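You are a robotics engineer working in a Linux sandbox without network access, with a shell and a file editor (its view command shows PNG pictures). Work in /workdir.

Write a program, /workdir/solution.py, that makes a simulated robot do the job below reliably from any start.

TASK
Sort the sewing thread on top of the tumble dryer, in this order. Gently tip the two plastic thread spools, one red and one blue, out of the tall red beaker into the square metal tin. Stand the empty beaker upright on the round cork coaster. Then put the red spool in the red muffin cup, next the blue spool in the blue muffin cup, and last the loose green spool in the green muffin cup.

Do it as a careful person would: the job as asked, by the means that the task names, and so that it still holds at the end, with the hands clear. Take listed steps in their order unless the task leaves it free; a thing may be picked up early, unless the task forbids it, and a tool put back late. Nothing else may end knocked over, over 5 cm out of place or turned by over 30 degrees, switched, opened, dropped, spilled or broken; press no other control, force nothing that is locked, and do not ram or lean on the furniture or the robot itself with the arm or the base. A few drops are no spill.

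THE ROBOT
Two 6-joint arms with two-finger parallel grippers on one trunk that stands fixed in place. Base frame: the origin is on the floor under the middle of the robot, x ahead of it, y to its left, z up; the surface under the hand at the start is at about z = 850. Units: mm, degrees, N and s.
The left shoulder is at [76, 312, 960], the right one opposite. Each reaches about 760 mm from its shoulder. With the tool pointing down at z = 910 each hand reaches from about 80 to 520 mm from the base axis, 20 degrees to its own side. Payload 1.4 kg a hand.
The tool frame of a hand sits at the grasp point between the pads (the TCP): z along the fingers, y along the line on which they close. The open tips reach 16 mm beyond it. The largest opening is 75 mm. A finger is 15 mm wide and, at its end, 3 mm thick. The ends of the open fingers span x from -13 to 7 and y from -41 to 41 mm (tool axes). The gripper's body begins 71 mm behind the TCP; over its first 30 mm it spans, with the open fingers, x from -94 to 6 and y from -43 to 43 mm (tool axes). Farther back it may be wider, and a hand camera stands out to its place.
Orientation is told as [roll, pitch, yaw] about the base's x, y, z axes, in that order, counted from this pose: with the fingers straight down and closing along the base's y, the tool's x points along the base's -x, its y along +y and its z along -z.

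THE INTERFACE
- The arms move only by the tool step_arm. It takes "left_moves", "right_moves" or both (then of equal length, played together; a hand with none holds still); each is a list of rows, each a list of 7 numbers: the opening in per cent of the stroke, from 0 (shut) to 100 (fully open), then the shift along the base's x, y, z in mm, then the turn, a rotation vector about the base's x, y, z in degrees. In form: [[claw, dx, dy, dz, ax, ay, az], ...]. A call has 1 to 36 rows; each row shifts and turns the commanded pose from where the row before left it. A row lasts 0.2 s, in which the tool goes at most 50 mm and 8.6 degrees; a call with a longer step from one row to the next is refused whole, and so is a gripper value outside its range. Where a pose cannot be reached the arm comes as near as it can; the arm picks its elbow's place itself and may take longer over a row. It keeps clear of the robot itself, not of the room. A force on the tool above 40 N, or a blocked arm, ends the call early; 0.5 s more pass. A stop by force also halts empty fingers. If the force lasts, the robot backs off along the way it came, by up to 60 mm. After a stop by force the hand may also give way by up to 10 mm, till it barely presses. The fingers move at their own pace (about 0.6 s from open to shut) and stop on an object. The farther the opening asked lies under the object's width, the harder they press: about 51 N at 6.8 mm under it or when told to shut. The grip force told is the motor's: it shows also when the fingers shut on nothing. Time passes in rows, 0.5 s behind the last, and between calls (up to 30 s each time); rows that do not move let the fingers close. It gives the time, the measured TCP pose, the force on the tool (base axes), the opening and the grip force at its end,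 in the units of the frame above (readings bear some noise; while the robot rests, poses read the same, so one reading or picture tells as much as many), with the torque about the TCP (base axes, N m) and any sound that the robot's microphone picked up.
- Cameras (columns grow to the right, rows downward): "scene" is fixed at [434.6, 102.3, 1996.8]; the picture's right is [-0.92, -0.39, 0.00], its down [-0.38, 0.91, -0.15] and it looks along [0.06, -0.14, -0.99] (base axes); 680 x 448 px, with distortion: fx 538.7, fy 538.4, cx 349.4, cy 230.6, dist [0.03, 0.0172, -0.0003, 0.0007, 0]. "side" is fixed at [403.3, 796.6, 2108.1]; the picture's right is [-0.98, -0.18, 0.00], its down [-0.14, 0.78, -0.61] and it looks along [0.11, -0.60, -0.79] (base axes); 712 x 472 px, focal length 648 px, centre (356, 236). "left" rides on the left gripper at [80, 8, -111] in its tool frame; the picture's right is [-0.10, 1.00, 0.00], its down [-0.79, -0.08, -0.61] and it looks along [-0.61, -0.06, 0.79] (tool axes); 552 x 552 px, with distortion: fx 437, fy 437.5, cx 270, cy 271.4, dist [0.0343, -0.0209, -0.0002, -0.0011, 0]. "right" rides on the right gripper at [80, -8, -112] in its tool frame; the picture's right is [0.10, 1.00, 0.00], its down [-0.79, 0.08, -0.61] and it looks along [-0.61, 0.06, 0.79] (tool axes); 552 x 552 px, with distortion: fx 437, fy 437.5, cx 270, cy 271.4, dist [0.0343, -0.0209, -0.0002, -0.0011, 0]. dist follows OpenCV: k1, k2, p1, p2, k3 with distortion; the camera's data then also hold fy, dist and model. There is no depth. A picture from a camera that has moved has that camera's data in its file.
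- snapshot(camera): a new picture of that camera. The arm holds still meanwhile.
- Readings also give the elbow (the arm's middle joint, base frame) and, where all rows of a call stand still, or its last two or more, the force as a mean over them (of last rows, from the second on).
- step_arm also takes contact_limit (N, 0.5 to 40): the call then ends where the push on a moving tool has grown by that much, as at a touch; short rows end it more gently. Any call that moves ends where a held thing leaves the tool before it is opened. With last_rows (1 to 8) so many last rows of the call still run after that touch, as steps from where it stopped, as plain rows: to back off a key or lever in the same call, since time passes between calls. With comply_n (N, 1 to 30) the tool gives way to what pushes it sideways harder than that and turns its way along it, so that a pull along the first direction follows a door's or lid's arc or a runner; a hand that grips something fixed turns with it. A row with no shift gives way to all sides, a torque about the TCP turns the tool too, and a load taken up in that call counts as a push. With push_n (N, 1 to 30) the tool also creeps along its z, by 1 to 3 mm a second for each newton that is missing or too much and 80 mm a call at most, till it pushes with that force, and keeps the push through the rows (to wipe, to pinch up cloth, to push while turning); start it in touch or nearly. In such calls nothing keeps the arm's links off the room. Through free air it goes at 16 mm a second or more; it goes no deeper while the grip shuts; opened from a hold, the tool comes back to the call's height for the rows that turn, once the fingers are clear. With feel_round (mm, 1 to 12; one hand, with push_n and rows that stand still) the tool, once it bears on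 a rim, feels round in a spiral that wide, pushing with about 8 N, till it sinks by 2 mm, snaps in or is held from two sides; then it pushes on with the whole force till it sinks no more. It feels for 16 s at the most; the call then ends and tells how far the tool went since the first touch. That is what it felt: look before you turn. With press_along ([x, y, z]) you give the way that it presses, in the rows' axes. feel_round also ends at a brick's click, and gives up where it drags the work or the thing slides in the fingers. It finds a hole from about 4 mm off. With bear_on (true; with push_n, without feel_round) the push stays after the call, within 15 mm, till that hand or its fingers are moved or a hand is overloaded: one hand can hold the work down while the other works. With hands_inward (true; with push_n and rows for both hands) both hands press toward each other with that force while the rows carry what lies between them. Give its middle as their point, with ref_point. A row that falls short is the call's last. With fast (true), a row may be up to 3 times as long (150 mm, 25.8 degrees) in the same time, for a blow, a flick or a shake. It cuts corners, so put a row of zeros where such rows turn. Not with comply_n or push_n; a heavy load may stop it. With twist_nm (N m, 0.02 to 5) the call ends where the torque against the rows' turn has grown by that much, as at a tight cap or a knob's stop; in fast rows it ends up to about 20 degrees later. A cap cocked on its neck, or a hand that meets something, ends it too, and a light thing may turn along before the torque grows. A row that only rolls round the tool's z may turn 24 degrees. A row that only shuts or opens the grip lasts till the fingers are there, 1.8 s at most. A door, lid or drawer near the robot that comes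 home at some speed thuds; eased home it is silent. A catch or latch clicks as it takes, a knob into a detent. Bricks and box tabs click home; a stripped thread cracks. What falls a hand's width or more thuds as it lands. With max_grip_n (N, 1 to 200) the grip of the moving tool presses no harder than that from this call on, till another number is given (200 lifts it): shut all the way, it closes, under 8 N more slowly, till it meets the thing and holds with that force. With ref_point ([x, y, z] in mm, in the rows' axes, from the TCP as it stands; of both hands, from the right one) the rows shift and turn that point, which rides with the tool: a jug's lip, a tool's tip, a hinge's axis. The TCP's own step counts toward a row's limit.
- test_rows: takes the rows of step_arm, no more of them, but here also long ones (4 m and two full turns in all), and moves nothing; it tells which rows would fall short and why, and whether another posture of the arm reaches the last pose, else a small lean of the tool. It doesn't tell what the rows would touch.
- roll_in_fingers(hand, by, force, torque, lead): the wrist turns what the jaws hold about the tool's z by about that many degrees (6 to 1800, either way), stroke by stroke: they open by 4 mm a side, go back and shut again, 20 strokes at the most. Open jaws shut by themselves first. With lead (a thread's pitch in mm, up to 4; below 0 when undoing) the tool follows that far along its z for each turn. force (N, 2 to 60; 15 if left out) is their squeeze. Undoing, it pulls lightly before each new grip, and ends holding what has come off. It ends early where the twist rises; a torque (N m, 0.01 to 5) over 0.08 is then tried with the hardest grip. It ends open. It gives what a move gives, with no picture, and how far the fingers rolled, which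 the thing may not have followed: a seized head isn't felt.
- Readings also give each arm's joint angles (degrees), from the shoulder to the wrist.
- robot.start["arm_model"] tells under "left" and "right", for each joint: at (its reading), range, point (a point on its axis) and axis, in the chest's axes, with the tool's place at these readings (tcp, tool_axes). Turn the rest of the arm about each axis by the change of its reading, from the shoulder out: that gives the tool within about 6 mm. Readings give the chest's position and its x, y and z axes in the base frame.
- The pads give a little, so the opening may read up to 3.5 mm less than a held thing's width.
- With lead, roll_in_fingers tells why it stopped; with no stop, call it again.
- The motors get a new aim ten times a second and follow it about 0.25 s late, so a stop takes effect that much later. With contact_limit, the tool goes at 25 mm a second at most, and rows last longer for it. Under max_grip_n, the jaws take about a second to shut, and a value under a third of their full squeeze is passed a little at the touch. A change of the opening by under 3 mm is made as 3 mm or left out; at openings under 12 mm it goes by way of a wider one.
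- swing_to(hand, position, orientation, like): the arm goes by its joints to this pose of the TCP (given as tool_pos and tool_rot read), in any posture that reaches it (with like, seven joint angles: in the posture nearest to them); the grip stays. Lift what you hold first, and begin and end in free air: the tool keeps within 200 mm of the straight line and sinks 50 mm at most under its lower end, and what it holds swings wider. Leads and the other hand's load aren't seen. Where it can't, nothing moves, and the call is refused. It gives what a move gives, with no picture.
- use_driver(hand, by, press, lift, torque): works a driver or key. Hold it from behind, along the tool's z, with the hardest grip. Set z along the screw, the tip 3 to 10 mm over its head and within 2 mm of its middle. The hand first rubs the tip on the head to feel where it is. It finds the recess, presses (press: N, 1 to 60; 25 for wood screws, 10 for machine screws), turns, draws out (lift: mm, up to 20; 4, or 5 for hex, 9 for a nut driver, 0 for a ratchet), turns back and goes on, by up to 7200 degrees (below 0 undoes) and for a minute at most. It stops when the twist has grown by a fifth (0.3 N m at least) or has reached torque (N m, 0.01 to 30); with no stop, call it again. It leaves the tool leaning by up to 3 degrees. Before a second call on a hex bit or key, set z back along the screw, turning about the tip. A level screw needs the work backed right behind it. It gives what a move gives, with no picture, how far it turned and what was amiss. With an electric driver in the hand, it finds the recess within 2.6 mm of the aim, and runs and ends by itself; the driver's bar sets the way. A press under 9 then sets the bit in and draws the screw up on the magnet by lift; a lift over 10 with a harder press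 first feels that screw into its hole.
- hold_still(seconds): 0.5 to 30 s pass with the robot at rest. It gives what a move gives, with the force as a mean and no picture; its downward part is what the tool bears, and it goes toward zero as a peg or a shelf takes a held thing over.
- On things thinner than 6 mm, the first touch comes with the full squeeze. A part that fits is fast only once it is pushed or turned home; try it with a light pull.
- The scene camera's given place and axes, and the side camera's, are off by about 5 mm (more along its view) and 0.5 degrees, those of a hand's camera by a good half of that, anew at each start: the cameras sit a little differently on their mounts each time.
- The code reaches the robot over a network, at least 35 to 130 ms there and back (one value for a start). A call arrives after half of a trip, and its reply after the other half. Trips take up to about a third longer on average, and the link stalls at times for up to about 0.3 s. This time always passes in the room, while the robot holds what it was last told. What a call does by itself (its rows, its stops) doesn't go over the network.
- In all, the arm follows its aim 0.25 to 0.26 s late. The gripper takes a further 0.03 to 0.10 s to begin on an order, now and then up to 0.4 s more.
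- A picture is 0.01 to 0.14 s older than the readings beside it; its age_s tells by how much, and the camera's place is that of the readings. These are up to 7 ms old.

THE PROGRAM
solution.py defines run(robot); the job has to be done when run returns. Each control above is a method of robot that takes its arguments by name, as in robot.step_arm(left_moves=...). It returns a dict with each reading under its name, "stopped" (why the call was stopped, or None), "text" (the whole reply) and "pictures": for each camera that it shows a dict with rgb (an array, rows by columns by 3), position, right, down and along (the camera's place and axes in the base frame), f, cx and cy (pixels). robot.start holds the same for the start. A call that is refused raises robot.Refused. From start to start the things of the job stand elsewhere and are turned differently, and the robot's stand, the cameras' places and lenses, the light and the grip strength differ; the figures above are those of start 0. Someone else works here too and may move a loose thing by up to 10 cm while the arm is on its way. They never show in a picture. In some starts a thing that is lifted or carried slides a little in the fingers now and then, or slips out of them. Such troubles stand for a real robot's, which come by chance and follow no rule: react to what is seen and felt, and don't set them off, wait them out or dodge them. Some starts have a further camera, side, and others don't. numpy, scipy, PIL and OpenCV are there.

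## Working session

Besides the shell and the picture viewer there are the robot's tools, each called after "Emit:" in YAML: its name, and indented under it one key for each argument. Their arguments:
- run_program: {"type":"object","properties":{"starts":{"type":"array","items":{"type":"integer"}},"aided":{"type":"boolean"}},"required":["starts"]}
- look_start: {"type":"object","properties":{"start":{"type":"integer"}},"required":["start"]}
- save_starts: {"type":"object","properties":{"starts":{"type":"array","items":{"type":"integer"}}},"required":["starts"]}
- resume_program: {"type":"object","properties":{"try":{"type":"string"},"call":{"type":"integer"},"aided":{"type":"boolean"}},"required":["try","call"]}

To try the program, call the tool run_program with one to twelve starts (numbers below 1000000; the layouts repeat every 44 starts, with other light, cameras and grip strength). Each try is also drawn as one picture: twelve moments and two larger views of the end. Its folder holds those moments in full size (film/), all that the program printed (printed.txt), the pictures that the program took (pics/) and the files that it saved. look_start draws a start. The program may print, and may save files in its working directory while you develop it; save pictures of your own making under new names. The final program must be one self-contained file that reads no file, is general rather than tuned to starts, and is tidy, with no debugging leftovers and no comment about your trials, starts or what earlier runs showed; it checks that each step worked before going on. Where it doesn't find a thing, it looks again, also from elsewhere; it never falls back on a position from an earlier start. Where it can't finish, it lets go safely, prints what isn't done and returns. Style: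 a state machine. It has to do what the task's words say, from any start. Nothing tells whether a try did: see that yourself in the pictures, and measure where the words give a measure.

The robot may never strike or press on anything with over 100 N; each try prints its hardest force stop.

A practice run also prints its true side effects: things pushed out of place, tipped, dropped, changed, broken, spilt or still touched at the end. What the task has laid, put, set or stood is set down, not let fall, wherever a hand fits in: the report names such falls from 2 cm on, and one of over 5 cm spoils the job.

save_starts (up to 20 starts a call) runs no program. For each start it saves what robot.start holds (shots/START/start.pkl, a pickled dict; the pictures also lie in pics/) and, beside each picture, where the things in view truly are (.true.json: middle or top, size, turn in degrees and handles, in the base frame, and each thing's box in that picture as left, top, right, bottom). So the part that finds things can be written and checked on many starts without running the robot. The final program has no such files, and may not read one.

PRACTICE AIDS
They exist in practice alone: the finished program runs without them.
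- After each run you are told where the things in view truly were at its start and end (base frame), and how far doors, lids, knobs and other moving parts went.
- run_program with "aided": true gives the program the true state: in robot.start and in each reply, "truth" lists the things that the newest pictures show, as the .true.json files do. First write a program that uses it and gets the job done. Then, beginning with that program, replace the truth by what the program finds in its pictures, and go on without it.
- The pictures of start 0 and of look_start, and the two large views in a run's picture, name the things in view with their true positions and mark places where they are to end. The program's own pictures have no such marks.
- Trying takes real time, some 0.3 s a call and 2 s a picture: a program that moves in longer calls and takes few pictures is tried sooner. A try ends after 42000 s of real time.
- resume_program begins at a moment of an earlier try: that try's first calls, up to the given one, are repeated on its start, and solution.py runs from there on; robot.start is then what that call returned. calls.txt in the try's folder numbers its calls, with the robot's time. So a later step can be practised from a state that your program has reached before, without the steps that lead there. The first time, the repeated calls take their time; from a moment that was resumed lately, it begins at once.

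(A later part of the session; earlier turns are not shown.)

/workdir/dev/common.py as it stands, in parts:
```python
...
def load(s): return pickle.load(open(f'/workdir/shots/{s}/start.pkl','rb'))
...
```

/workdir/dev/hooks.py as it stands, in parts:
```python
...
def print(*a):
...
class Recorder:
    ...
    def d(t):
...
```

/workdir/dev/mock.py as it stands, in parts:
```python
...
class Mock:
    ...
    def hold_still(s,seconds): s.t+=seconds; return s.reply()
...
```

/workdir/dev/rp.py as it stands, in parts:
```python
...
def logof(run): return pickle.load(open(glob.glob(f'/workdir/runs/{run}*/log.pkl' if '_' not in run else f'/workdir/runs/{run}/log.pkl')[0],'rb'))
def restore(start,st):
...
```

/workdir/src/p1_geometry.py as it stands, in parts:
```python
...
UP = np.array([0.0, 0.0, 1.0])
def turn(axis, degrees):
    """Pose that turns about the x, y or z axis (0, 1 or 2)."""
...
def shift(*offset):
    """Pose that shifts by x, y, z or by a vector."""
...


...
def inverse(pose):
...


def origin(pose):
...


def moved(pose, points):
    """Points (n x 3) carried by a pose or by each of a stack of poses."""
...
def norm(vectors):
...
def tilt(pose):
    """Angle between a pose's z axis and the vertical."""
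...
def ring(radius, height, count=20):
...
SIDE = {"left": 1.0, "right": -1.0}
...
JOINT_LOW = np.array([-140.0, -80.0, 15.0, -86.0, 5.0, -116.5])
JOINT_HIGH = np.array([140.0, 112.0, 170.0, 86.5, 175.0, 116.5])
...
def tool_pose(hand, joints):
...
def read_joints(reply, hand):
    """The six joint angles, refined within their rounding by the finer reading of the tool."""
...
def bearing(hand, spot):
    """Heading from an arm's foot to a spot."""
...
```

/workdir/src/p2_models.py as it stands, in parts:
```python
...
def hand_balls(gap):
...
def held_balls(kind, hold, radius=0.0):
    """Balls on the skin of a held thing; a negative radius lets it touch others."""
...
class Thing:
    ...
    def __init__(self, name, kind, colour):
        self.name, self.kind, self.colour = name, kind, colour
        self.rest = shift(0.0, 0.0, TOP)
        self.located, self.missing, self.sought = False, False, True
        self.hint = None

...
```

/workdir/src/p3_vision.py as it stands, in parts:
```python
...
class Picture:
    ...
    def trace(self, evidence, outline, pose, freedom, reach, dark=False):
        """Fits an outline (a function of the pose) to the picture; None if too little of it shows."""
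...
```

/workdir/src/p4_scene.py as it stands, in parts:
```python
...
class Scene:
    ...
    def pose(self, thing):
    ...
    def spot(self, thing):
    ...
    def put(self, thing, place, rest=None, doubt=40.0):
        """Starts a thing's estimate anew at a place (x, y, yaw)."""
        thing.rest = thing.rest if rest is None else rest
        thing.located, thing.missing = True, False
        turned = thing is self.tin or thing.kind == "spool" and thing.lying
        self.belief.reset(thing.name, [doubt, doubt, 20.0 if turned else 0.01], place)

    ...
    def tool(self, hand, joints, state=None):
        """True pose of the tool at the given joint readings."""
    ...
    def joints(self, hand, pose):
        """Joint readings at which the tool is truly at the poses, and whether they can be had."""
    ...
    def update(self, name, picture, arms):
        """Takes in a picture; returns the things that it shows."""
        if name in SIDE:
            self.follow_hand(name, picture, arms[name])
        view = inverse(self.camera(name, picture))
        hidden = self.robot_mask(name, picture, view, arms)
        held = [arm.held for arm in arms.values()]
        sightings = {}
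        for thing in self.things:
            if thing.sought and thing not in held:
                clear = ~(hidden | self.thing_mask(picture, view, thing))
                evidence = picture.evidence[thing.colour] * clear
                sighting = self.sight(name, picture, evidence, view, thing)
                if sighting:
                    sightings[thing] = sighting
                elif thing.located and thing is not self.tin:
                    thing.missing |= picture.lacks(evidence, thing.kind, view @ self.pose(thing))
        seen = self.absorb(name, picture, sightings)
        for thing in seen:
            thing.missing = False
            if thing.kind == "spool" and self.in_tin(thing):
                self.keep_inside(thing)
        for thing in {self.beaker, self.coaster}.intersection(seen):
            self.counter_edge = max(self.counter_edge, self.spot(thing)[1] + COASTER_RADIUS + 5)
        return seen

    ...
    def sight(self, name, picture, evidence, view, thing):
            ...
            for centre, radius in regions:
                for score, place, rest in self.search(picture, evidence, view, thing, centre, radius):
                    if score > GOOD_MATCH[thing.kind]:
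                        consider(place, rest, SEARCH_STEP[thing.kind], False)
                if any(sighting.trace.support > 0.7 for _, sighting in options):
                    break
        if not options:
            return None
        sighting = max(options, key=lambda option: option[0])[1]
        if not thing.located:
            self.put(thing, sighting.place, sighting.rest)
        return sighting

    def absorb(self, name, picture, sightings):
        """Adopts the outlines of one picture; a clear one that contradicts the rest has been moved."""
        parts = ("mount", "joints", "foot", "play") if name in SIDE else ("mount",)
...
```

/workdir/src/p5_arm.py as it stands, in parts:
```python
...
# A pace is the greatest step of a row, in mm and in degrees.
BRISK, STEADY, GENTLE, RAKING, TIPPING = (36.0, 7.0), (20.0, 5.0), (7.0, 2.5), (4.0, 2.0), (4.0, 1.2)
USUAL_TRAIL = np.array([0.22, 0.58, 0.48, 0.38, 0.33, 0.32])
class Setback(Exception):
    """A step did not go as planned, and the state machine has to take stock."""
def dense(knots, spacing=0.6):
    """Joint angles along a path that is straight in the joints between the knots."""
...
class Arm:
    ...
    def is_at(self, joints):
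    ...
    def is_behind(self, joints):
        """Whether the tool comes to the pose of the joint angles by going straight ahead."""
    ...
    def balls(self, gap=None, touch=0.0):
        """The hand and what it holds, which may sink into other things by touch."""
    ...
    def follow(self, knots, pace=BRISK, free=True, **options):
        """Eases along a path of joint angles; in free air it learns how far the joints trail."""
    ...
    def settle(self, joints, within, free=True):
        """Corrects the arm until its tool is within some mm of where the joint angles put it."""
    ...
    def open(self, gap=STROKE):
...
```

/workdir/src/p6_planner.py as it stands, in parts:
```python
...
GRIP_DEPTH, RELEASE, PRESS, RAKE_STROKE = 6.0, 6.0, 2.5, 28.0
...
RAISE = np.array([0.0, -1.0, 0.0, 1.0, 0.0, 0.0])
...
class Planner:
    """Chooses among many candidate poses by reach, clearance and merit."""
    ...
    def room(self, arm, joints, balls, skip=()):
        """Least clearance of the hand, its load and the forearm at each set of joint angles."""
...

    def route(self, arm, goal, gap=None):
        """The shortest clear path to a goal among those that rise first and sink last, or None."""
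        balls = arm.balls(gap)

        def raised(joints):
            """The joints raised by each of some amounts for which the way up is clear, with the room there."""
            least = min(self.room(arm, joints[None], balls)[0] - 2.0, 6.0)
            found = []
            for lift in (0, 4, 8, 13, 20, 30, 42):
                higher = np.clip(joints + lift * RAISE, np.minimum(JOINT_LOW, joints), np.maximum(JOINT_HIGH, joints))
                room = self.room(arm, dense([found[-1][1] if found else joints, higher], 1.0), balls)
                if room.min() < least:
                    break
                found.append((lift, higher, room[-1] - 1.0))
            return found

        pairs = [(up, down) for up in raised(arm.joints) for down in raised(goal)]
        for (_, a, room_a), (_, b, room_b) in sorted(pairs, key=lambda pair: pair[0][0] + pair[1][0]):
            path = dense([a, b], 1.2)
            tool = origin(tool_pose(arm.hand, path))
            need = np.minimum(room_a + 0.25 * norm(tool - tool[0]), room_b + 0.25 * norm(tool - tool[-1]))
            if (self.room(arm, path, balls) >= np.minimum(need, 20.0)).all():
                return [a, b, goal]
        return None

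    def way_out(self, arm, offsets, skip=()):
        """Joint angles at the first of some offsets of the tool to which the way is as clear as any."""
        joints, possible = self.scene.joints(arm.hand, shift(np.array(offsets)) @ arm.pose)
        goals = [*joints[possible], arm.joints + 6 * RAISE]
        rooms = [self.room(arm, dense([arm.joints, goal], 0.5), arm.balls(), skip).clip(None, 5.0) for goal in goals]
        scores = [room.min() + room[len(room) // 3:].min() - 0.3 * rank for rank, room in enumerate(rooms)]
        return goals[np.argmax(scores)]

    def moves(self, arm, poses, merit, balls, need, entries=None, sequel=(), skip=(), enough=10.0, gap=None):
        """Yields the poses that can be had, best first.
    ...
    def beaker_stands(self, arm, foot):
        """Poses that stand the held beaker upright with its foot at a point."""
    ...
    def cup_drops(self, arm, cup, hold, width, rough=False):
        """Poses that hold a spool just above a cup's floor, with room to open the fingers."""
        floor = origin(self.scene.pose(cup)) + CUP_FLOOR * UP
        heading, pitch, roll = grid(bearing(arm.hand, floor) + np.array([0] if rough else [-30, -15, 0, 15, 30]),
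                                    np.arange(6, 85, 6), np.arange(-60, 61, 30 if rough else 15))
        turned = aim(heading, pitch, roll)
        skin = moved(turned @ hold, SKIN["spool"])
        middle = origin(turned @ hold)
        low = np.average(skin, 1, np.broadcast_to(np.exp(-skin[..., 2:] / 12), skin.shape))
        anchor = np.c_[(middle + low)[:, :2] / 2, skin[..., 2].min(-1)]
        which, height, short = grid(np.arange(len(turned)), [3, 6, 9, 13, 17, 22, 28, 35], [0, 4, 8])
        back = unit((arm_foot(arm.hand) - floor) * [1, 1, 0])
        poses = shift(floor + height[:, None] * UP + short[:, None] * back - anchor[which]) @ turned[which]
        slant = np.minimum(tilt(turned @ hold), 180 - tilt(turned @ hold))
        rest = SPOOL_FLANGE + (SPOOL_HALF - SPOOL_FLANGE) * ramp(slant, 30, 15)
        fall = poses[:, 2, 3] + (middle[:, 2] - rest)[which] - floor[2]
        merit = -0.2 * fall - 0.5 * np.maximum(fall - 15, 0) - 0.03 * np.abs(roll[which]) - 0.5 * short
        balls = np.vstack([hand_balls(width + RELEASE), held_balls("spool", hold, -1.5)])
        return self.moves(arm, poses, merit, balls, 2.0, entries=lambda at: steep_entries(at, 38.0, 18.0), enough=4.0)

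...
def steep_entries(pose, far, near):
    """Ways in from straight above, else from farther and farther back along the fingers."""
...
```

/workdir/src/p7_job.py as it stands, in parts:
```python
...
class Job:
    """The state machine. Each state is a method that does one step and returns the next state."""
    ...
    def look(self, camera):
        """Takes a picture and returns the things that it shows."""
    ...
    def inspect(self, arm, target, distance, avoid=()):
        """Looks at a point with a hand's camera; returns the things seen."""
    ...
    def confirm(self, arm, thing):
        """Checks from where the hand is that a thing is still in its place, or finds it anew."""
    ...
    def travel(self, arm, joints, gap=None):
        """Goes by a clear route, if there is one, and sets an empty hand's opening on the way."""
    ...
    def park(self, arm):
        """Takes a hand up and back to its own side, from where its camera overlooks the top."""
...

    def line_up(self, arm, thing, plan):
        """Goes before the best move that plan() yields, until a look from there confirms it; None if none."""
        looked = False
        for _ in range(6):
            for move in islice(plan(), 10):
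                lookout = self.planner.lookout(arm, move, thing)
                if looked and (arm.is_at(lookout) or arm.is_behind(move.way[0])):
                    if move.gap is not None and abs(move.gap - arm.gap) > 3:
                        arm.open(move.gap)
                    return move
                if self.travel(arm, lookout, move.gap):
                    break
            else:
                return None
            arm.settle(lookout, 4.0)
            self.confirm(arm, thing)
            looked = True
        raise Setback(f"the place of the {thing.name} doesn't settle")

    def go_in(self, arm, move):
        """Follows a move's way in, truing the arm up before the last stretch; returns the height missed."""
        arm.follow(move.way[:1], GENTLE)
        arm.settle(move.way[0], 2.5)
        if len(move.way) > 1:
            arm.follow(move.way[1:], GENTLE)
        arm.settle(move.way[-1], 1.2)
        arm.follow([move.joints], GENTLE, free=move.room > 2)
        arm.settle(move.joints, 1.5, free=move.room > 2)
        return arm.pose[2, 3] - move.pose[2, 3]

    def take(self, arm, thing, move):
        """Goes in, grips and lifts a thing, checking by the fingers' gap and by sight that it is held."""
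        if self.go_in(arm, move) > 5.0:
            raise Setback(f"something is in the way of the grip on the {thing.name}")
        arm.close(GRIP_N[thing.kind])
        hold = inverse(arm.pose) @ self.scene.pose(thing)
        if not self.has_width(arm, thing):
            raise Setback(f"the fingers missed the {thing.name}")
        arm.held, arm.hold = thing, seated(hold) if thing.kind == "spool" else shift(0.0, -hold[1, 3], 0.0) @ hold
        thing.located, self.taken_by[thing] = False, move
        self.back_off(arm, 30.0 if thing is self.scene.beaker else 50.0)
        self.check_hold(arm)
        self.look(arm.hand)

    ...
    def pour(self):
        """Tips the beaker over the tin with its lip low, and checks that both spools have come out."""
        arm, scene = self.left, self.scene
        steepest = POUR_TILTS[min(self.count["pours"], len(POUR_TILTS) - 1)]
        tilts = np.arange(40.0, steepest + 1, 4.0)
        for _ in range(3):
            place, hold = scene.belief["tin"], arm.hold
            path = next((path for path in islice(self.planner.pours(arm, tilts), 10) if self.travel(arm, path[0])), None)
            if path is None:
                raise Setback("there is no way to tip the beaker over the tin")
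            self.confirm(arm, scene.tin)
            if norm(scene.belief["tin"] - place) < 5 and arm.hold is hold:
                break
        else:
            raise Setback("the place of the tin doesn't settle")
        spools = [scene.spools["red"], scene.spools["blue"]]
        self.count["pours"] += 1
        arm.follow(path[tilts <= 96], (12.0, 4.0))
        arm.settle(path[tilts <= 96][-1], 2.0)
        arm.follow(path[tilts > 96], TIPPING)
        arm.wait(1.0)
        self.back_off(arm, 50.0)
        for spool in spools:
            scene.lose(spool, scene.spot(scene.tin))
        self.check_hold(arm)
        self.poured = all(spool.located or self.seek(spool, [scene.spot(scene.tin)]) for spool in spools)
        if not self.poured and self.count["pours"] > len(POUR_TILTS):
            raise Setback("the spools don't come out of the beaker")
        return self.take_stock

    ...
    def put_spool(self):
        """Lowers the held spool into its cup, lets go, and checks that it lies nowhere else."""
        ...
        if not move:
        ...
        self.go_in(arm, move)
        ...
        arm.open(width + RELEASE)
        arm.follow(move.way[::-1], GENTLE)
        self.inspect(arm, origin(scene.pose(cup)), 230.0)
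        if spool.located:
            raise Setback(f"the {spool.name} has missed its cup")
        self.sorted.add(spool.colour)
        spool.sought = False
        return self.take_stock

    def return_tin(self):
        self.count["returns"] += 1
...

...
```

View /workdir/dev/z.png

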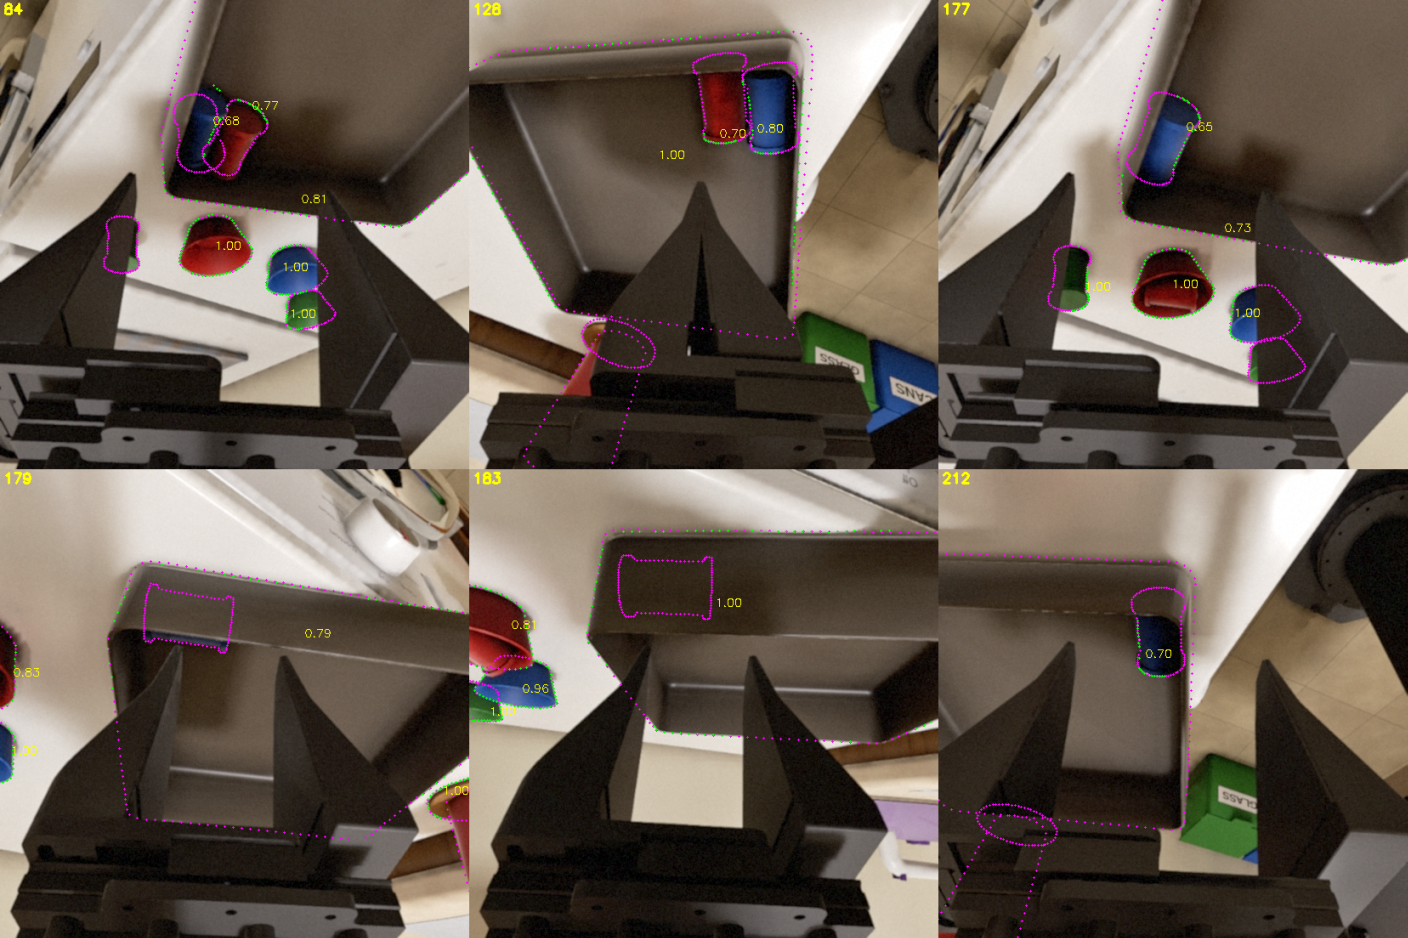

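```bash
cd /workdir/dev; cat > q.py <<'E'
from rp import *
start,L=logof('007_start14')
st=next(l for l in L if l[0]=='state' and l[2]=='stand_beaker')
sc,arms=restore(start,st[3]); pl=Planner(sc); arm=arms['left']
print(sc.spot(sc.coaster),sc.belief['tin'],sc.counter_edge,arm.hold, arm.joints, sc.belief['left','joints'],sc.belief['left','foot'])
foot=np.r_[sc.spot(sc.coaster),855]
ahead = moved(inverse(arm.hold), np.array([[0.0, 0.0, 0.0], [0.0, 0.0, 1.0]]))
facing = np.degrees(np.arctan2(*(ahead[1] - ahead[0])[1::-1]))
heading = np.arange(-90.0, 91.0, 10.0)
poses = shift(foot) @ turn(2, bearing(arm.hand, foot) + heading - facing) @ inverse(arm.hold)
j,ok=sc.joints('left',poses); r=pl.room(arm,j,arm.balls(touch=12.))
for h,a,b,c in zip(heading,j,ok,r): print(h,a,b,round(c,1))
E
python3 q.py
cat > pourdata.py <<'E'
from rp import *
for run in sys.argv[1:]:
  for f in sorted(glob.glob(f'/workdir/runs/{run}*/log.pkl')):
    start,L=pickle.load(open(f,'rb'))
    def th(r):
        T=r.get('truth'); return (T['things'] if isinstance(T,dict) else T) or []
    tin=None; B=None; sp=[]; on=False; n=0
    for l in L:
        if l[0]=='state' and l[2]=='pour': on=True; hold=l[3]['arms']['left']['hold']; sc,arms=restore(start,l[3])
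        if l[0]=='state' and l[2]=='take_spool' : break
        if l[0]=='call':
            for t in th(l[4]):
                if 'tin' in t['name'].split(): tin=shift(*t['centre'][:2],0)@turn(2,t['yaw'])
            if on and 'left_tool_pos' in l[4]:
                P=sc.tool('left',read_joints(l[4],'left'))@hold
                if B is None or tilt(P)>tilt(B)+1: B=P
            s=[t for t in th(l[4]) if 'spool' in t['name'] and tin is not None and np.abs(moved(inverse(tin),np.array([t['centre']]))[0,:2]).max()<100 and t['centre'][2]<880]
            if on and len(s)>=len(sp) : sp=s
    if B is None or tin is None: continue
    Ti=inverse(tin); lip=moved(B,ring(40,130,72)); lip=lip[lip[:,2].argmin()]; fl=(Ti@B)[:2,2]; a=np.degrees(np.arctan2(fl[1],fl[0])); lp=moved(Ti,lip[None])[0]
    o=''
    for t in sp:
        p=moved(Ti,np.array([t['centre']]))[0]; d=moved(turn(2,-a),(p-lp)[None])[0]
        o+=' | at %s run %s t%s'%(p[:2].round().astype(int),d[:2].round().astype(int),t.get('tilt'))
    print(f.split('/')[-2],'tilt %.0f lip'%tilt(B),(lp-[0,0,854]).round().astype(int),'flow %.0f (%.0f)'%(a,np.degrees(np.arctan2(B[1,2],B[0,2]))),o)
E
python3 pourdata.py 005 006 007 2>&1 | tail -12
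```

```text
[384.5 121. ] [504.9 -40.   88.7] 181.19468034842555 [[-0.4 -0.2 -0.9 49.5]
 [-0.3  0.9 -0.   0.7]
 [ 0.8  0.3 -0.4 31. ]
 [ 0.   0.   0.   1. ]] [-14.1 -36.2 119.7  57.6  63.1 -29.4] [ 0.4  0.6 -0.7  2.3  1.9 -2.8] [ 3.8 -3.8 -1.9]
-90.0 [   7.7   40.6   80.1   94.1   30.6 -128.5] False -48.0
-80.0 [   6.7   31.8   92.7   77.    26.1 -113.1] True -48.0
-70.0 [  6.2  21.9 106.3  54.9  23.7 -92.5] True -48.0
-60.0 [  6.4  12.2 120.1  29.9  24.6 -69.3] True -48.0
-50.0 [  7.5   4.3 132.    7.5  29.3 -48.5] True -48.0
-40.0 [  9.5  -1.4 141.   -8.8  37.2 -32.6] True -48.0
-30.0 [ 12.6  -5.8 147.5 -19.4  47.5 -20.8] True -48.0
-20.0 [ 16.9  -9.2 152.  -25.7  59.6 -11.6] True -48.0
-10.0 [ 22.2 -11.5 154.7 -29.   73.2  -3.9] True -48.0
0.0 [ 28.1 -12.3 155.6 -30.1  87.5   3.1] True -35.4
10.0 [ 34.1 -11.6 154.8 -29.2 101.9  10.1] True -12.0
20.0 [ 39.4  -9.4 152.2 -26.1 115.5  17.6] True 6.4
30.0 [ 43.8  -6.  147.8 -20.1 127.7  26.6] True 11.1
40.0 [ 47.   -1.7 141.5  -9.9 138.2  38.1] True 12.0
50.0 [ 49.1   3.9 132.7   5.9 146.3  53.6] True 12.0
60.0 [ 50.1  11.5 121.   27.7 151.3  73.9] True 12.0
70.0 [ 50.4  21.2 107.3  52.7 152.5  97.1] True 12.0
80.0 [ 49.9  31.1  93.6  75.2 150.4 118. ] False 12.0
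90.0 [ 48.9  40.1  80.9  92.8 146.  133.8] False 12.0
Traceback (most recent call last):
  File "/workdir/dev/pourdata.py", line 4, in <module>
    start,L=pickle.load(open(f,'rb'))
    ^^^^^^^
ValueError: too many values to unpack (expected 2)
```

```bash
cd /workdir/dev; cat >> q.py <<'E'
print()
for m in islice(pl.beaker_stands(arm,foot),10):
    print(m.joints,m.room,pl.route(arm,m.way[0],arm.gap) is not None,[round(pl.room(arm,(m.way[0]+l*RAISE)[None],arm.balls())[0],1) for l in (0,2,4,8,13,20,30,42)])
E
python3 q.py | tail -11; sed -i 's/    start,L=pickle.load(open(f,.rb.))/    D=pickle.load(open(f,"rb"))\n    if len(D)!=2: continue\n    start,L=D/' pourdata.py; python3 pourdata.py 005 006 007 2>&1 | tail -12
```

```text
[ 45.5  -4.  144.9 -15.6 133.2  32. ] 11.999999999999773 False [np.float64(11.0), np.float64(17.4), np.float64(18.2), np.float64(15.3), np.float64(6.5), np.float64(6.2), np.float64(26.5), np.float64(30.0)]
[ 47.   -1.7 141.5  -9.9 138.2  38.1] 12.0 False [np.float64(11.0), np.float64(17.9), np.float64(18.2), np.float64(14.3), np.float64(5.8), np.float64(10.5), np.float64(30.0), np.float64(30.0)]
[ 48.2   0.9 137.4  -2.8 142.6  45.2] 11.999999999999773 False [np.float64(11.0), np.float64(18.4), np.float64(18.7), np.float64(13.3), np.float64(3.9), np.float64(15.6), np.float64(30.0), np.float64(30.0)]
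[ 43.8  -6.  147.8 -20.1 127.7  26.6] 11.076259422197563 False [np.float64(11.0), np.float64(17.0), np.float64(18.4), np.float64(15.8), np.float64(7.7), np.float64(2.4), np.float64(21.1), np.float64(30.0)]
[ 49.1   3.9 132.7   5.9 146.3  53.6] 12.0 False [np.float64(11.0), np.float64(19.1), np.float64(19.5), np.float64(13.0), np.float64(2.1), np.float64(21.4), np.float64(30.0), np.float64(30.0)]
[ 49.7   7.4 127.2  16.1 149.2  63.1] 11.999999999999886 False [np.float64(11.0), np.float64(19.8), np.float64(19.8), np.float64(12.3), np.float64(3.5), np.float64(28.1), np.float64(30.0), np.float64(30.0)]
[ 50.1  11.5 121.   27.7 151.3  73.9] 11.999999999999773 False [np.float64(11.0), np.float64(20.6), np.float64(20.1), np.float64(11.9), np.float64(8.5), np.float64(30.0), np.float64(30.0), np.float64(30.0)]
[ 41.7  -7.8 150.3 -23.5 121.8  21.9] 8.430648019744405 False [np.float64(11.0), np.float64(16.7), np.float64(18.8), np.float64(14.4), np.float64(9.1), np.float64(-0.8), np.float64(16.6), np.float64(30.0)]
[ 39.4  -9.4 152.2 -26.1 115.5  17.6] 6.422599364285035 False [np.float64(11.0), np.float64(10.5), np.float64(7.8), np.float64(2.1), np.float64(0.7), np.float64(-0.4), np.float64(12.8), np.float64(25.3)]
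[ 36.9 -10.6 153.7 -28.  108.8  13.7] 0.3912697355360706 False [np.float64(0.4), np.float64(-2.0), np.float64(-4.5), np.float64(-9.8), np.float64(-4.3), np.float64(2.3), np.float64(9.8), np.float64(21.4)]
007_start14 tilt 124 lip [42 -1  8] flow 142 (51)  | at [-74  76] run [139  10] t90 | at [-66  18] run [97 51] t90
007_start2 tilt 124 lip [-2 42  5] flow -124 (64)  | at [-61  41] run [ 34 -48] t90 | at [-39 -58] run [104  25] t90
007_start21 tilt 124 lip [44 -3  4] flow -139 (-122)  | at [11 -6] run [ 27 -20] t90 | at [ 21 -70] run [61 35] t90
007_start26 tilt 124 lip [33  5  9] flow -145 (-120)  | at [-57 -75] run [119  14] t90 | at [-83 -67] run [136  -8] t90
007_start4 tilt 124 lip [-15   1  14] flow -10 (-114)  | at [ 64 -38] run [ 84 -25] t90 | at [61 58] run [64 69] t90
```

```bash
cd /workdir; cat > dev/ed.py <<'E'
import glob
def sub(part,old,new,count=1):
    f=glob.glob(f'/workdir/src/p{part}*.py')[0]; s=open(f).read()
    assert s.count(old)>=1,(part,old[:60]); assert count!=1 or s.count(old)==1,('many',old[:60])
    open(f,'w').write(s.replace(old,new))
def between(part,a,b,new):
    f=glob.glob(f'/workdir/src/p{part}*.py')[0]; s=open(f).read()
    assert s.count(a)==1,(a,s.count(a)); i=s.index(a); j=s.index(b,i+len(a)) if b else len(s)
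    open(f,'w').write(s[:i]+new+s[j:])
E
cd dev; cat > q.py <<'E'
from ed import *
between(6,"    def route(self","    def way_out(",'''    def ascent(self, arm, joints, balls):
        """Ever higher postures above a first one, as far as the way up is clear, and the room at each."""
        chain, rooms = [joints], [self.room(arm, joints[None], balls)[0]]
        for rise in (25.0, 25.0, 30.0, 40.0, 50.0, 60.0):
            upright, possible = self.scene.joints(arm.hand, shift(rise * UP) @ self.scene.tool(arm.hand, chain[-1]))
            reared = np.clip(chain[-1] + rise / 6 * RAISE, np.minimum(JOINT_LOW, joints), np.maximum(JOINT_HIGH, joints))
            higher = upright if possible and upright[2] > 30 else reared
            room = self.room(arm, dense([chain[-1], higher], 1.0), balls)
            if room.min() < min(rooms[0] - 2.0, 6.0):
                break
            chain.append(higher)
            rooms.append(room[-1])
        return chain, np.array(rooms)

    def route(self, arm, goal, gap=None):
        """The shortest clear path to a goal among those that rise first and sink last, or None."""
        balls = arm.balls(gap)
        (up, up_rooms), (down, down_rooms) = self.ascent(arm, arm.joints, balls), self.ascent(arm, goal, balls)
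        for i, j in sorted(np.ndindex(len(up), len(down)), key=sum):
            path = dense([up[i], down[j]], 1.2)
            tool = origin(tool_pose(arm.hand, path))
            need = np.minimum(up_rooms[i] + 0.25 * norm(tool - tool[0]), down_rooms[j] + 0.25 * norm(tool - tool[-1]))
            if (self.room(arm, path, balls) >= np.minimum(need - 1.0, 20.0)).all():
                return up[1:i + 1] + down[j::-1]
        return None

''')
sub(6,'''        merit = -0.2 * fall - 0.5 * np.maximum(fall - 15, 0) - 0.03 * np.abs(roll[which]) - 0.5 * short
        balls = np.vstack([hand_balls(width + RELEASE), held_balls("spool", hold, -1.5)])
        return self.moves(arm, poses, merit, balls, 2.0, entries=lambda at: steep_entries(at, 38.0, 18.0), enough=4.0)''',
'''        merit = -0.15 * fall - 0.55 * np.maximum(fall - 14, 0) - 0.03 * np.abs(roll[which]) - 0.5 * short - 1.5
        balls = np.vstack([hand_balls(width + RELEASE), held_balls("spool", hold)])
        return self.moves(arm, poses, merit, balls, 1.5, entries=lambda at: steep_entries(at, 36.0, 14.0), enough=6.5)''')
sub(6,"[3, 6, 9, 13, 17, 22, 28, 35]","[5, 8, 11, 14, 18, 22, 28, 35]")
between(7,"    def line_up(self","    def take(self",'''    def line_up(self, arm, thing, plan):
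        """Goes before the best move that plan() yields and looks from there, till the plan holds; None if none."""
        drift = np.inf
        for looks in range(6):
            for move in islice(plan(), 10):
                lookout = self.planner.lookout(arm, move, thing)
                if looks and (arm.is_at(lookout) or arm.is_behind(move.way[0])):
                    if move.gap is not None and abs(move.gap - arm.gap) > 3:
                        arm.open(move.gap)
                    return move
                if self.travel(arm, lookout, move.gap):
                    break
            else:
                return None
            if looks >= 2 and drift < 8:
                return move
            arm.settle(lookout, 4.0)
            before = self.scene.spot(thing)
            self.confirm(arm, thing)
            drift = norm(self.scene.spot(thing) - before)
        raise Setback(f"the place of the {thing.name} doesn't settle")

    def go_in(self, arm, move):
        """Follows a move's way in, truing the arm up before the last stretch; returns the height missed."""
        arm.follow(move.way[:1], GENTLE)
        arm.settle(move.way[0], 2.5)
        if len(move.way) > 1:
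            arm.follow(move.way[1:], GENTLE)
        arm.settle(move.way[-1], 1.2)
        arm.follow([move.joints], GENTLE, free=False)
        arm.settle(move.joints, 1.5, free=False)
        return arm.pose[2, 3] - move.pose[2, 3]

''')
sub(7,'''        arm.follow(move.way[::-1], GENTLE)
        self.inspect(arm, origin(scene.pose(cup)), 230.0)
''','''        arm.follow(move.way[::-1], GENTLE)
        arm.open(width + 4 * RELEASE)
        if arm.gap < width + 2 * RELEASE:
            self.shed_cup(arm, move, width)
        self.inspect(arm, origin(scene.pose(cup)), 230.0)
''')
sub(7,'''    def return_tin(self):''','''    def shed_cup(self, arm, move, width):
        """Sets a cup back that the opening fingers have caught from inside."""
        arm.follow([*move.way, move.joints], GENTLE, free=False)
        arm.open(width + 1.0)
        arm.follow(move.way[::-1], GENTLE)

    def return_tin(self):''')
sub(4,'''        sighting = max(options, key=lambda option: option[0])[1]
        if not thing.located:
            self.put(thing, sighting.place, sighting.rest)
        return sighting
''','''        sighting = max(options, key=lambda option: option[0])[1]
        if not thing.located:
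            self.put(thing, sighting.place, sighting.rest)
        elif thing.kind == "spool" and name not in SIDE and thing.seen_near and norm(sighting.place[:2] - self.spot(thing)) < 20:
            return sighting._replace(trace=sighting.trace._replace(weight=0.0), place=self.belief[thing.name], rest=thing.rest)
        return sighting
''')
sub(4,'''            thing.missing = False
            if thing.kind''','''            thing.missing = False
            thing.seen_near |= name in SIDE and norm(origin(view @ self.pose(thing))) < 300
            if thing.kind''')
sub(4,"thing.located, thing.missing = True, False\n        turned","thing.located, thing.missing, thing.seen_near = True, False, False\n        turned")
sub(2,"self.located, self.missing, self.sought = False, False, True","self.located, self.missing, self.seen_near, self.sought = False, False, False, True")
sub(5,"(4.0, 2.0), (4.0, 1.2)","(4.0, 2.0), (4.0, 0.15)")
sub(7,"        arm.follow(path[tilts <= 96], (12.0, 4.0))\n        arm.settle(path[tilts <= 96][-1], 2.0)\n        arm.follow(path[tilts > 96], TIPPING)\n",
"        arm.follow(path[tilts <= 96], (12.0, 4.0))\n        arm.settle(path[tilts <= 96][-1], 2.0)\n        arm.follow(path[tilts > 96], TIPPING)\n")
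E
python3 q.py; cat build.sh; cat t4.py | head -30; time python3 mock.py 14 4 26
```

```text
#!/bin/bash
# build.sh final | dev [extra files]
cd /workdir
if [ "$1" = final ]; then cat src/p*.py > solution.py; else shift; cat src/p*.py dev/hooks.py $(for f in "$@"; do echo dev/$f; done) > solution.py; fi
python3 -m py_compile solution.py && wc -l solution.py
from lib import *
import sys
class R: pass
def world(s):
    r=R(); r.start=load(s); T=truth(s); sc=Scene(r.start)
    for t in sc.things:
        k=t.name.replace(' ','_')
        if k in T: sc.put(t,[*T[k][:2],T['tin_yaw'] if t is sc.tin else 0],shift(TOP*UP)@spool_rest(False) if t.kind=='spool' else None,1.0)
    sc.counter_edge=max(T['beaker'][1],T['coaster'][1])+50
    arms={h:Arm(r,sc,h) for h in SIDE}
    for h,a in arms.items(): a.joints=solve_joints(h,shift(270,300*SIDE[h],1050)@aim(-25*SIDE[h],65))[0]
    return sc,arms,Planner(sc)
if __name__=='__main__':
  for s in STARTS:
    sc,arms,pl=world(s); a=arms['left']; t0=time.time(); o=f'{s} D={norm(sc.spot(sc.tin)-arm_foot("left")[:2]):.0f}'
    if s==0: print(a.joints)
    m=next(pl.beaker_grips(a),None)
    if m is None: print(s,'nogrip'); continue
    o+=' grip z%.0f p%.0f room %.0f route %s'%(m.pose[2,3]-850,tilt(m.pose)-90,m.room,pl.route(a,m.entry) is not None)
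    a.held=sc.beaker; a.hold=inverse(m.pose)@sc.pose(sc.beaker); a.gap=68; a.joints=m.joints
    for T in (120,132):
        p=next(pl.pours(a,np.arange(40,T+1,4.),sc.spot(sc.tin)),None)
        if p is None: o+=' | none'; continue
        B=sc.tool('left',p)@a.hold; lip=moved(B,ring(40,130,36)); low=lip[np.arange(len(p)),lip[...,2].argmin(1)]
        o+=' | q5 %.0f q6 %.0f lip %s off %.0f'%(p[-1,4],p[-1,5],np.interp([100,110,T],tilt(B),low[:,2]-850).round(),norm(low[-1,:2]+35*unit(B[-1,:2,2])-sc.spot(sc.tin)))
    m=next(pl.beaker_stands(a,np.r_[sc.spot(sc.coaster),855]),None); o+=' | stand '+('%.0f'%m.room if m else 'none')
    print(o,'%.1fs'%(time.time()-t0),flush=True)
Done.
14 BPStptptp. ['lip 24 [ 30. -25.] flow 40', 'r d0 z32', 'b d0 z32', 'g d1 z34'] tin 0 calls 77 looks 31 t 213 cpu 6
Done.
4 BPStFtFtFtptptp. ['lip 18 [ 23. -24.] flow 44', 'r d0 z31', 'b d0 z32', 'g d2 z31'] tin 0 calls 98 looks 37 t 265 cpu 26
Done.
26 DBPStFtptFtptpR. ['lip 13 [21.  7.] flow -108', 'r d0 z35', 'b d2 z31', 'g d2 z47'] tin 0 calls 110 looks 45 t 300 cpu 28
real	0m59.867s
user	1m4.707s
sys	0m1.992s
```

```bash
cd /workdir; cat > dev/pouronly.py <<'E'
def _stop(self):
    self.park(self.left); self.robot.hold_still(seconds=2.0)
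    for n in self.fixed_cameras: self.look(n)
    return None
Job.stand_beaker = _stop
E
dev/build.sh dev pouronly.py
```

```text
1905 solution.py
```

Emit:
run_program:
  starts: [2,4,14,21,5,7,8,9,10,12]
  aided: true

```text
start 2: the program ran to its end; ended at 309 s after 155 calls; force stops 0; side effects: none; picture: runs/008_start2/film.png
truly, at the start (base frame, mm): plastic beaker middle [610.0, 214.0, 915.0], turned 61.0 degrees; square cake tin middle [473.0, -8.0, 875.0], turned -172.0 degrees; coaster middle [391.0, 180.0, 852.0], turned 82.0 degrees; thread spool middle [603.0, 203.0, 875.0], turned 56.0 degrees; silicone muffin cup middle [479.0, -190.0, 866.0], turned 0.0 degrees; thread spool middle [616.0, 226.0, 878.0], turned 56.0 degrees; silicone muffin cup middle [670.0, -161.0, 866.0], turned 150.0 degrees; thread spool middle [545.0, -265.0, 870.0], turned 132.0 degrees; silicone muffin cup middle [782.0, -207.0, 866.0], turned -50.0 degrees; tumble dryer water tank middle [418.0, 168.0, 768.0], slid to 0.0 (shut 0.0, open 200.0); tumble dryer start button middle [344.0, -275.0, 760.0], slid to -0.0 (shut 0.0, open 2.0); washing machine soap drawer middle [447.0, -454.0, 770.0], slid to 0.0 (shut 0.0, open 200.0); tumble dryer program dial middle [336.0, -15.0, 776.0], turned to -0.0 degrees (shut 0.0, open 315.0); gym towel middle [590.0, -510.0, 856.0], its own corners [[802.0, -587.0, 853.0], [802.0, -580.0, 859.0], [381.0, -580.0, 859.0], [381.0, -584.0, 853.0]], 52% lying open; linen napkin middle [521.0, 521.0, 914.0], its own corners [[363.0, 344.0, 916.0], [686.0, 365.0, 915.0], [672.0, 687.0, 917.0], [349.0, 667.0, 915.0]], 100% lying open; washing machine program dial middle [356.0, -635.0, 776.0], turned to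 -0.0 degrees (shut 0.0, open 315.0)
truly, at the end (base frame, mm): plastic beaker middle [616.0, 216.0, 915.0], turned 35.0 degrees; square cake tin middle [473.0, -8.0, 875.0], turned -172.0 degrees; coaster middle [391.0, 180.0, 852.0], turned 82.0 degrees; thread spool middle [542.0, 31.0, 868.0], turned 51.0 degrees; silicone muffin cup middle [479.0, -190.0, 866.0], turned 0.0 degrees; thread spool middle [493.0, -3.0, 868.0], turned 147.0 degrees; silicone muffin cup middle [670.0, -161.0, 866.0], turned 150.0 degrees; thread spool middle [545.0, -265.0, 870.0], turned 132.0 degrees; silicone muffin cup middle [782.0, -207.0, 866.0], turned -50.0 degrees; tumble dryer power button middle [344.0, -170.0, 760.0], slid to -0.0 (shut 0.0, open 2.0); tumble dryer water tank middle [418.0, 168.0, 768.0], slid to 0.0 (shut 0.0, open 200.0); linen napkin middle [521.0, 521.0, 914.0], its own corners [[363.0, 344.0, 916.0], [686.0, 365.0, 915.0], [672.0, 687.0, 917.0], [349.0, 667.0, 915.0]], 100% lying open; washing machine soap drawer middle [447.0, -454.0, 770.0], slid to 0.0 (shut 0.0, open 200.0); tumble dryer program dial middle [336.0, -15.0, 776.0], turned to -0.0 degrees (shut 0.0, open 315.0); gym towel middle [590.0, -510.0, 856.0], its own corners [[802.0, -587.0, 853.0], [802.0, -580.0, 859.0], [381.0, -580.0, 859.0], [381.0, -584.0, 853.0]], 52% lying open; washing machine program dial middle [356.0, -635.0, 776.0], turned to -0.0 degrees (shut 0.0, open 315.0)
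truly, parts that move: tumble dryer water tank slides from 0 (shut) to 200 (open) mm: 0 at the start, 0 to 0 on the way, 0 at the end; tumble dryer start button slides from 0 (shut) to 2 (open) mm: -0 at the start, -0 to -0 on the way, -0 at the end; washing machine soap drawer slides from 0 (shut) to 200 (open) mm: 0 at the start, 0 to 0 on the way, 0 at the end; tumble dryer program dial turns from 0 (shut) to 315 (open) degrees: -0 at the start, -0 to -0 on the way, -0 at the end; washing machine program dial turns from 0 (shut) to 315 (open) degrees: -0 at the start, -0 to -0 on the way, -0 at the end; tumble dryer power button slides from 0 (shut) to 2 (open) mm: -0 at the start, -0 to -0 on the way, -0 at the end; iron heat dial turns from 0 (shut) to 270 (open) degrees: 0 at the start, 0 to 0 on the way, 0 at the end; laundry cabinet right drawer slides from 0 (shut) to 370 (open) mm: 0 at the start, 0 to 0 on the way, 0 at the end
Setback: the left arm stopped: left hand out of reach, approached as far as the arm can
Setback: there is no way to tip the beaker over the tin
Setback: there is no way to tip the beaker over the tin
Setback: there is no way to tip the beaker over the tin
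Setback: there is no way to tip the beaker over the tin
Setback: there is no way to tip the beaker over the tin
Setback: there is no way to tip the beaker over the tin
Setback: there is no way to tip the beaker over the tin
Setback: there is no way to tip the beaker over the tin
Setback: there is no way to tip the beaker over the tin
Setback: there is no way to tip the beaker over the tin
Setback: there is no way to tip the beaker over the tin
Setback: there is no way to tip the beaker over the tin
Setback: there is no way to tip the beaker over the tin
Setback: there is no way to tip the beaker over the tin
Not done: the spools are not tipped into the tin; the beaker is not on the coaster; the red spool is not in its cup; the blue spool is not in its cup; the green spool is not in its cup.
calls 155 robot time 309.3 real 1151 cpu 16

start 4: the program ran to its end; ended at 251 s after 74 calls; force stops 0; side effects: plastic beaker is still touched; picture: runs/008_start4/film.png
truly, at the start (base frame, mm): plastic beaker middle [590.0, 227.0, 915.0], turned -71.0 degrees; square cake tin middle [587.0, -51.0, 875.0], turned -104.0 degrees; coaster middle [453.0, 163.0, 852.0], turned -122.0 degrees; thread spool middle [586.0, 239.0, 875.0], turned -63.0 degrees; silicone muffin cup middle [460.0, -222.0, 866.0], turned 0.0 degrees; thread spool middle [595.0, 213.0, 877.0], turned -64.0 degrees; silicone muffin cup middle [550.0, -222.0, 866.0], turned 0.0 degrees; thread spool middle [414.0, -301.0, 870.0], turned 35.0 degrees; silicone muffin cup middle [754.0, -285.0, 866.0], turned -53.0 degrees; tumble dryer start button middle [394.0, -275.0, 760.0], slid to -0.0 (shut 0.0, open 2.0); tumble dryer power button middle [394.0, -170.0, 760.0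], slid to -0.0 (shut 0.0, open 2.0); washing machine soap drawer middle [497.0, -454.0, 770.0], slid to 0.0 (shut 0.0, open 200.0); tumble dryer water tank middle [468.0, 168.0, 768.0], slid to 0.0 (shut 0.0, open 200.0); tumble dryer program dial middle [386.0, -15.0, 776.0], turned to -0.0 degrees (shut 0.0, open 315.0); gym towel middle [640.0, -510.0, 856.0], its own corners [[852.0, -587.0, 853.0], [852.0, -580.0, 859.0], [431.0, -580.0, 859.0], [431.0, -584.0, 853.0]], 52% lying open; linen napkin middle [571.0, 521.0, 914.0], its own corners [[413.0, 344.0, 916.0], [736.0, 365.0, 915.0], [722.0, 687.0, 917.0], [399.0, 667.0, 915.0]], 100% lying open
truly, at the end (base frame, mm): plastic beaker middle [272.0, 296.0, 1053.0], turned -130.0 degrees; square cake tin middle [554.0, -42.0, 875.0], turned -103.0 degrees; coaster middle [453.0, 163.0, 852.0], turned -122.0 degrees; thread spool middle [552.0, -10.0, 868.0], turned -35.0 degrees; silicone muffin cup middle [460.0, -222.0, 866.0], turned 0.0 degrees; thread spool middle [607.0, 6.0, 868.0], turned 75.0 degrees; silicone muffin cup middle [550.0, -222.0, 866.0], turned 0.0 degrees; thread spool middle [414.0, -301.0, 870.0], turned 35.0 degrees; silicone muffin cup middle [754.0, -285.0, 866.0], turned -53.0 degrees; tumble dryer start button middle [394.0, -275.0, 760.0], slid to -0.0 (shut 0.0, open 2.0); tumble dryer power button middle [394.0, -170.0, 760.0], slid to -0.0 (shut 0.0, open 2.0); tumble dryer water tank middle [468.0, 168.0, 768.0], slid to 0.0 (shut 0.0, open 200.0); washing machine soap drawer middle [497.0, -454.0, 770.0], slid to 0.0 (shut 0.0, open 200.0); linen napkin middle [571.0, 521.0, 914.0], its own corners [[413.0, 344.0, 916.0], [736.0, 365.0, 915.0], [722.0, 687.0, 917.0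], [399.0, 667.0, 915.0]], 100% lying open; tumble dryer program dial middle [386.0, -15.0, 776.0], turned to -0.0 degrees (shut 0.0, open 315.0); washing machine program dial middle [406.0, -635.0, 776.0], turned to -0.0 degrees (shut 0.0, open 315.0)
truly, parts that move: tumble dryer start button slides from 0 (shut) to 2 (open) mm: -0 at the start, -0 to -0 on the way, -0 at the end; tumble dryer power button slides from 0 (shut) to 2 (open) mm: -0 at the start, -0 to -0 on the way, -0 at the end; washing machine soap drawer slides from 0 (shut) to 200 (open) mm: 0 at the start, 0 to 0 on the way, 0 at the end; tumble dryer water tank slides from 0 (shut) to 200 (open) mm: 0 at the start, 0 to 0 on the way, 0 at the end; tumble dryer program dial turns from 0 (shut) to 315 (open) degrees: -0 at the start, -0 to -0 on the way, -0 at the end; washing machine program dial turns from 0 (shut) to 315 (open) degrees: -0 at the start, -0 to -0 on the way, -0 at the end; laundry cabinet right drawer slides from 0 (shut) to 370 (open) mm: 0 at the start, 0 to 0 on the way, 0 at the end
Setback: the left arm stopped: left hand out of reach, approached as far as the arm can
calls 74 robot time 250.3 real 914 cpu 5

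start 14: the program ran to its end; ended at 121 s after 44 calls; force stops 0; side effects: plastic beaker is still touched; picture: runs/008_start14/film.png
truly, at the start (base frame, mm): plastic beaker middle [522.0, 131.0, 915.0], turned 31.0 degrees; square cake tin middle [502.0, -42.0, 875.0], turned -91.0 degrees; coaster middle [386.0, 120.0, 852.0], turned 0.0 degrees; thread spool middle [511.0, 124.0, 875.0], turned 25.0 degrees; silicone muffin cup middle [376.0, -240.0, 866.0], turned 0.0 degrees; thread spool middle [534.0, 137.0, 878.0], turned 26.0 degrees; silicone muffin cup middle [497.0, -235.0, 866.0], turned 110.0 degrees; thread spool middle [451.0, -324.0, 870.0], turned 151.0 degrees; silicone muffin cup middle [600.0, -293.0, 866.0], turned -34.0 degrees; tumble dryer start button middle [344.0, -325.0, 760.0], slid to -0.0 (shut 0.0, open 2.0); tumble dryer power button middle [344.0, -220.0, 760.0], slid to -0.0 (shut 0.0, open 2.0); tumble dryer program dial middle [336.0, -65.0, 776.0], turned to -0.0 degrees (shut 0.0, open 315.0); washing machine soap drawer middle [447.0, -504.0, 770.0], slid to 0.0 (shut 0.0, open 200.0); linen napkin middle [521.0, 471.0, 914.0], its own corners [[363.0, 294.0, 916.0], [686.0, 315.0, 915.0], [672.0, 637.0, 917.0], [349.0, 617.0, 915.0]], 100% lying open; laundry cabinet right drawer middle [504.0, 497.0, 778.0], slid to 0.0 (shut 0.0, open 370.0); gym towel middle [590.0, -560.0, 856.0], its own corners [[802.0, -637.0, 853.0], [802.0, -630.0, 859.0], [381.0, -630.0, 859.0], [381.0, -634.0, 853.0]], 52% lying open
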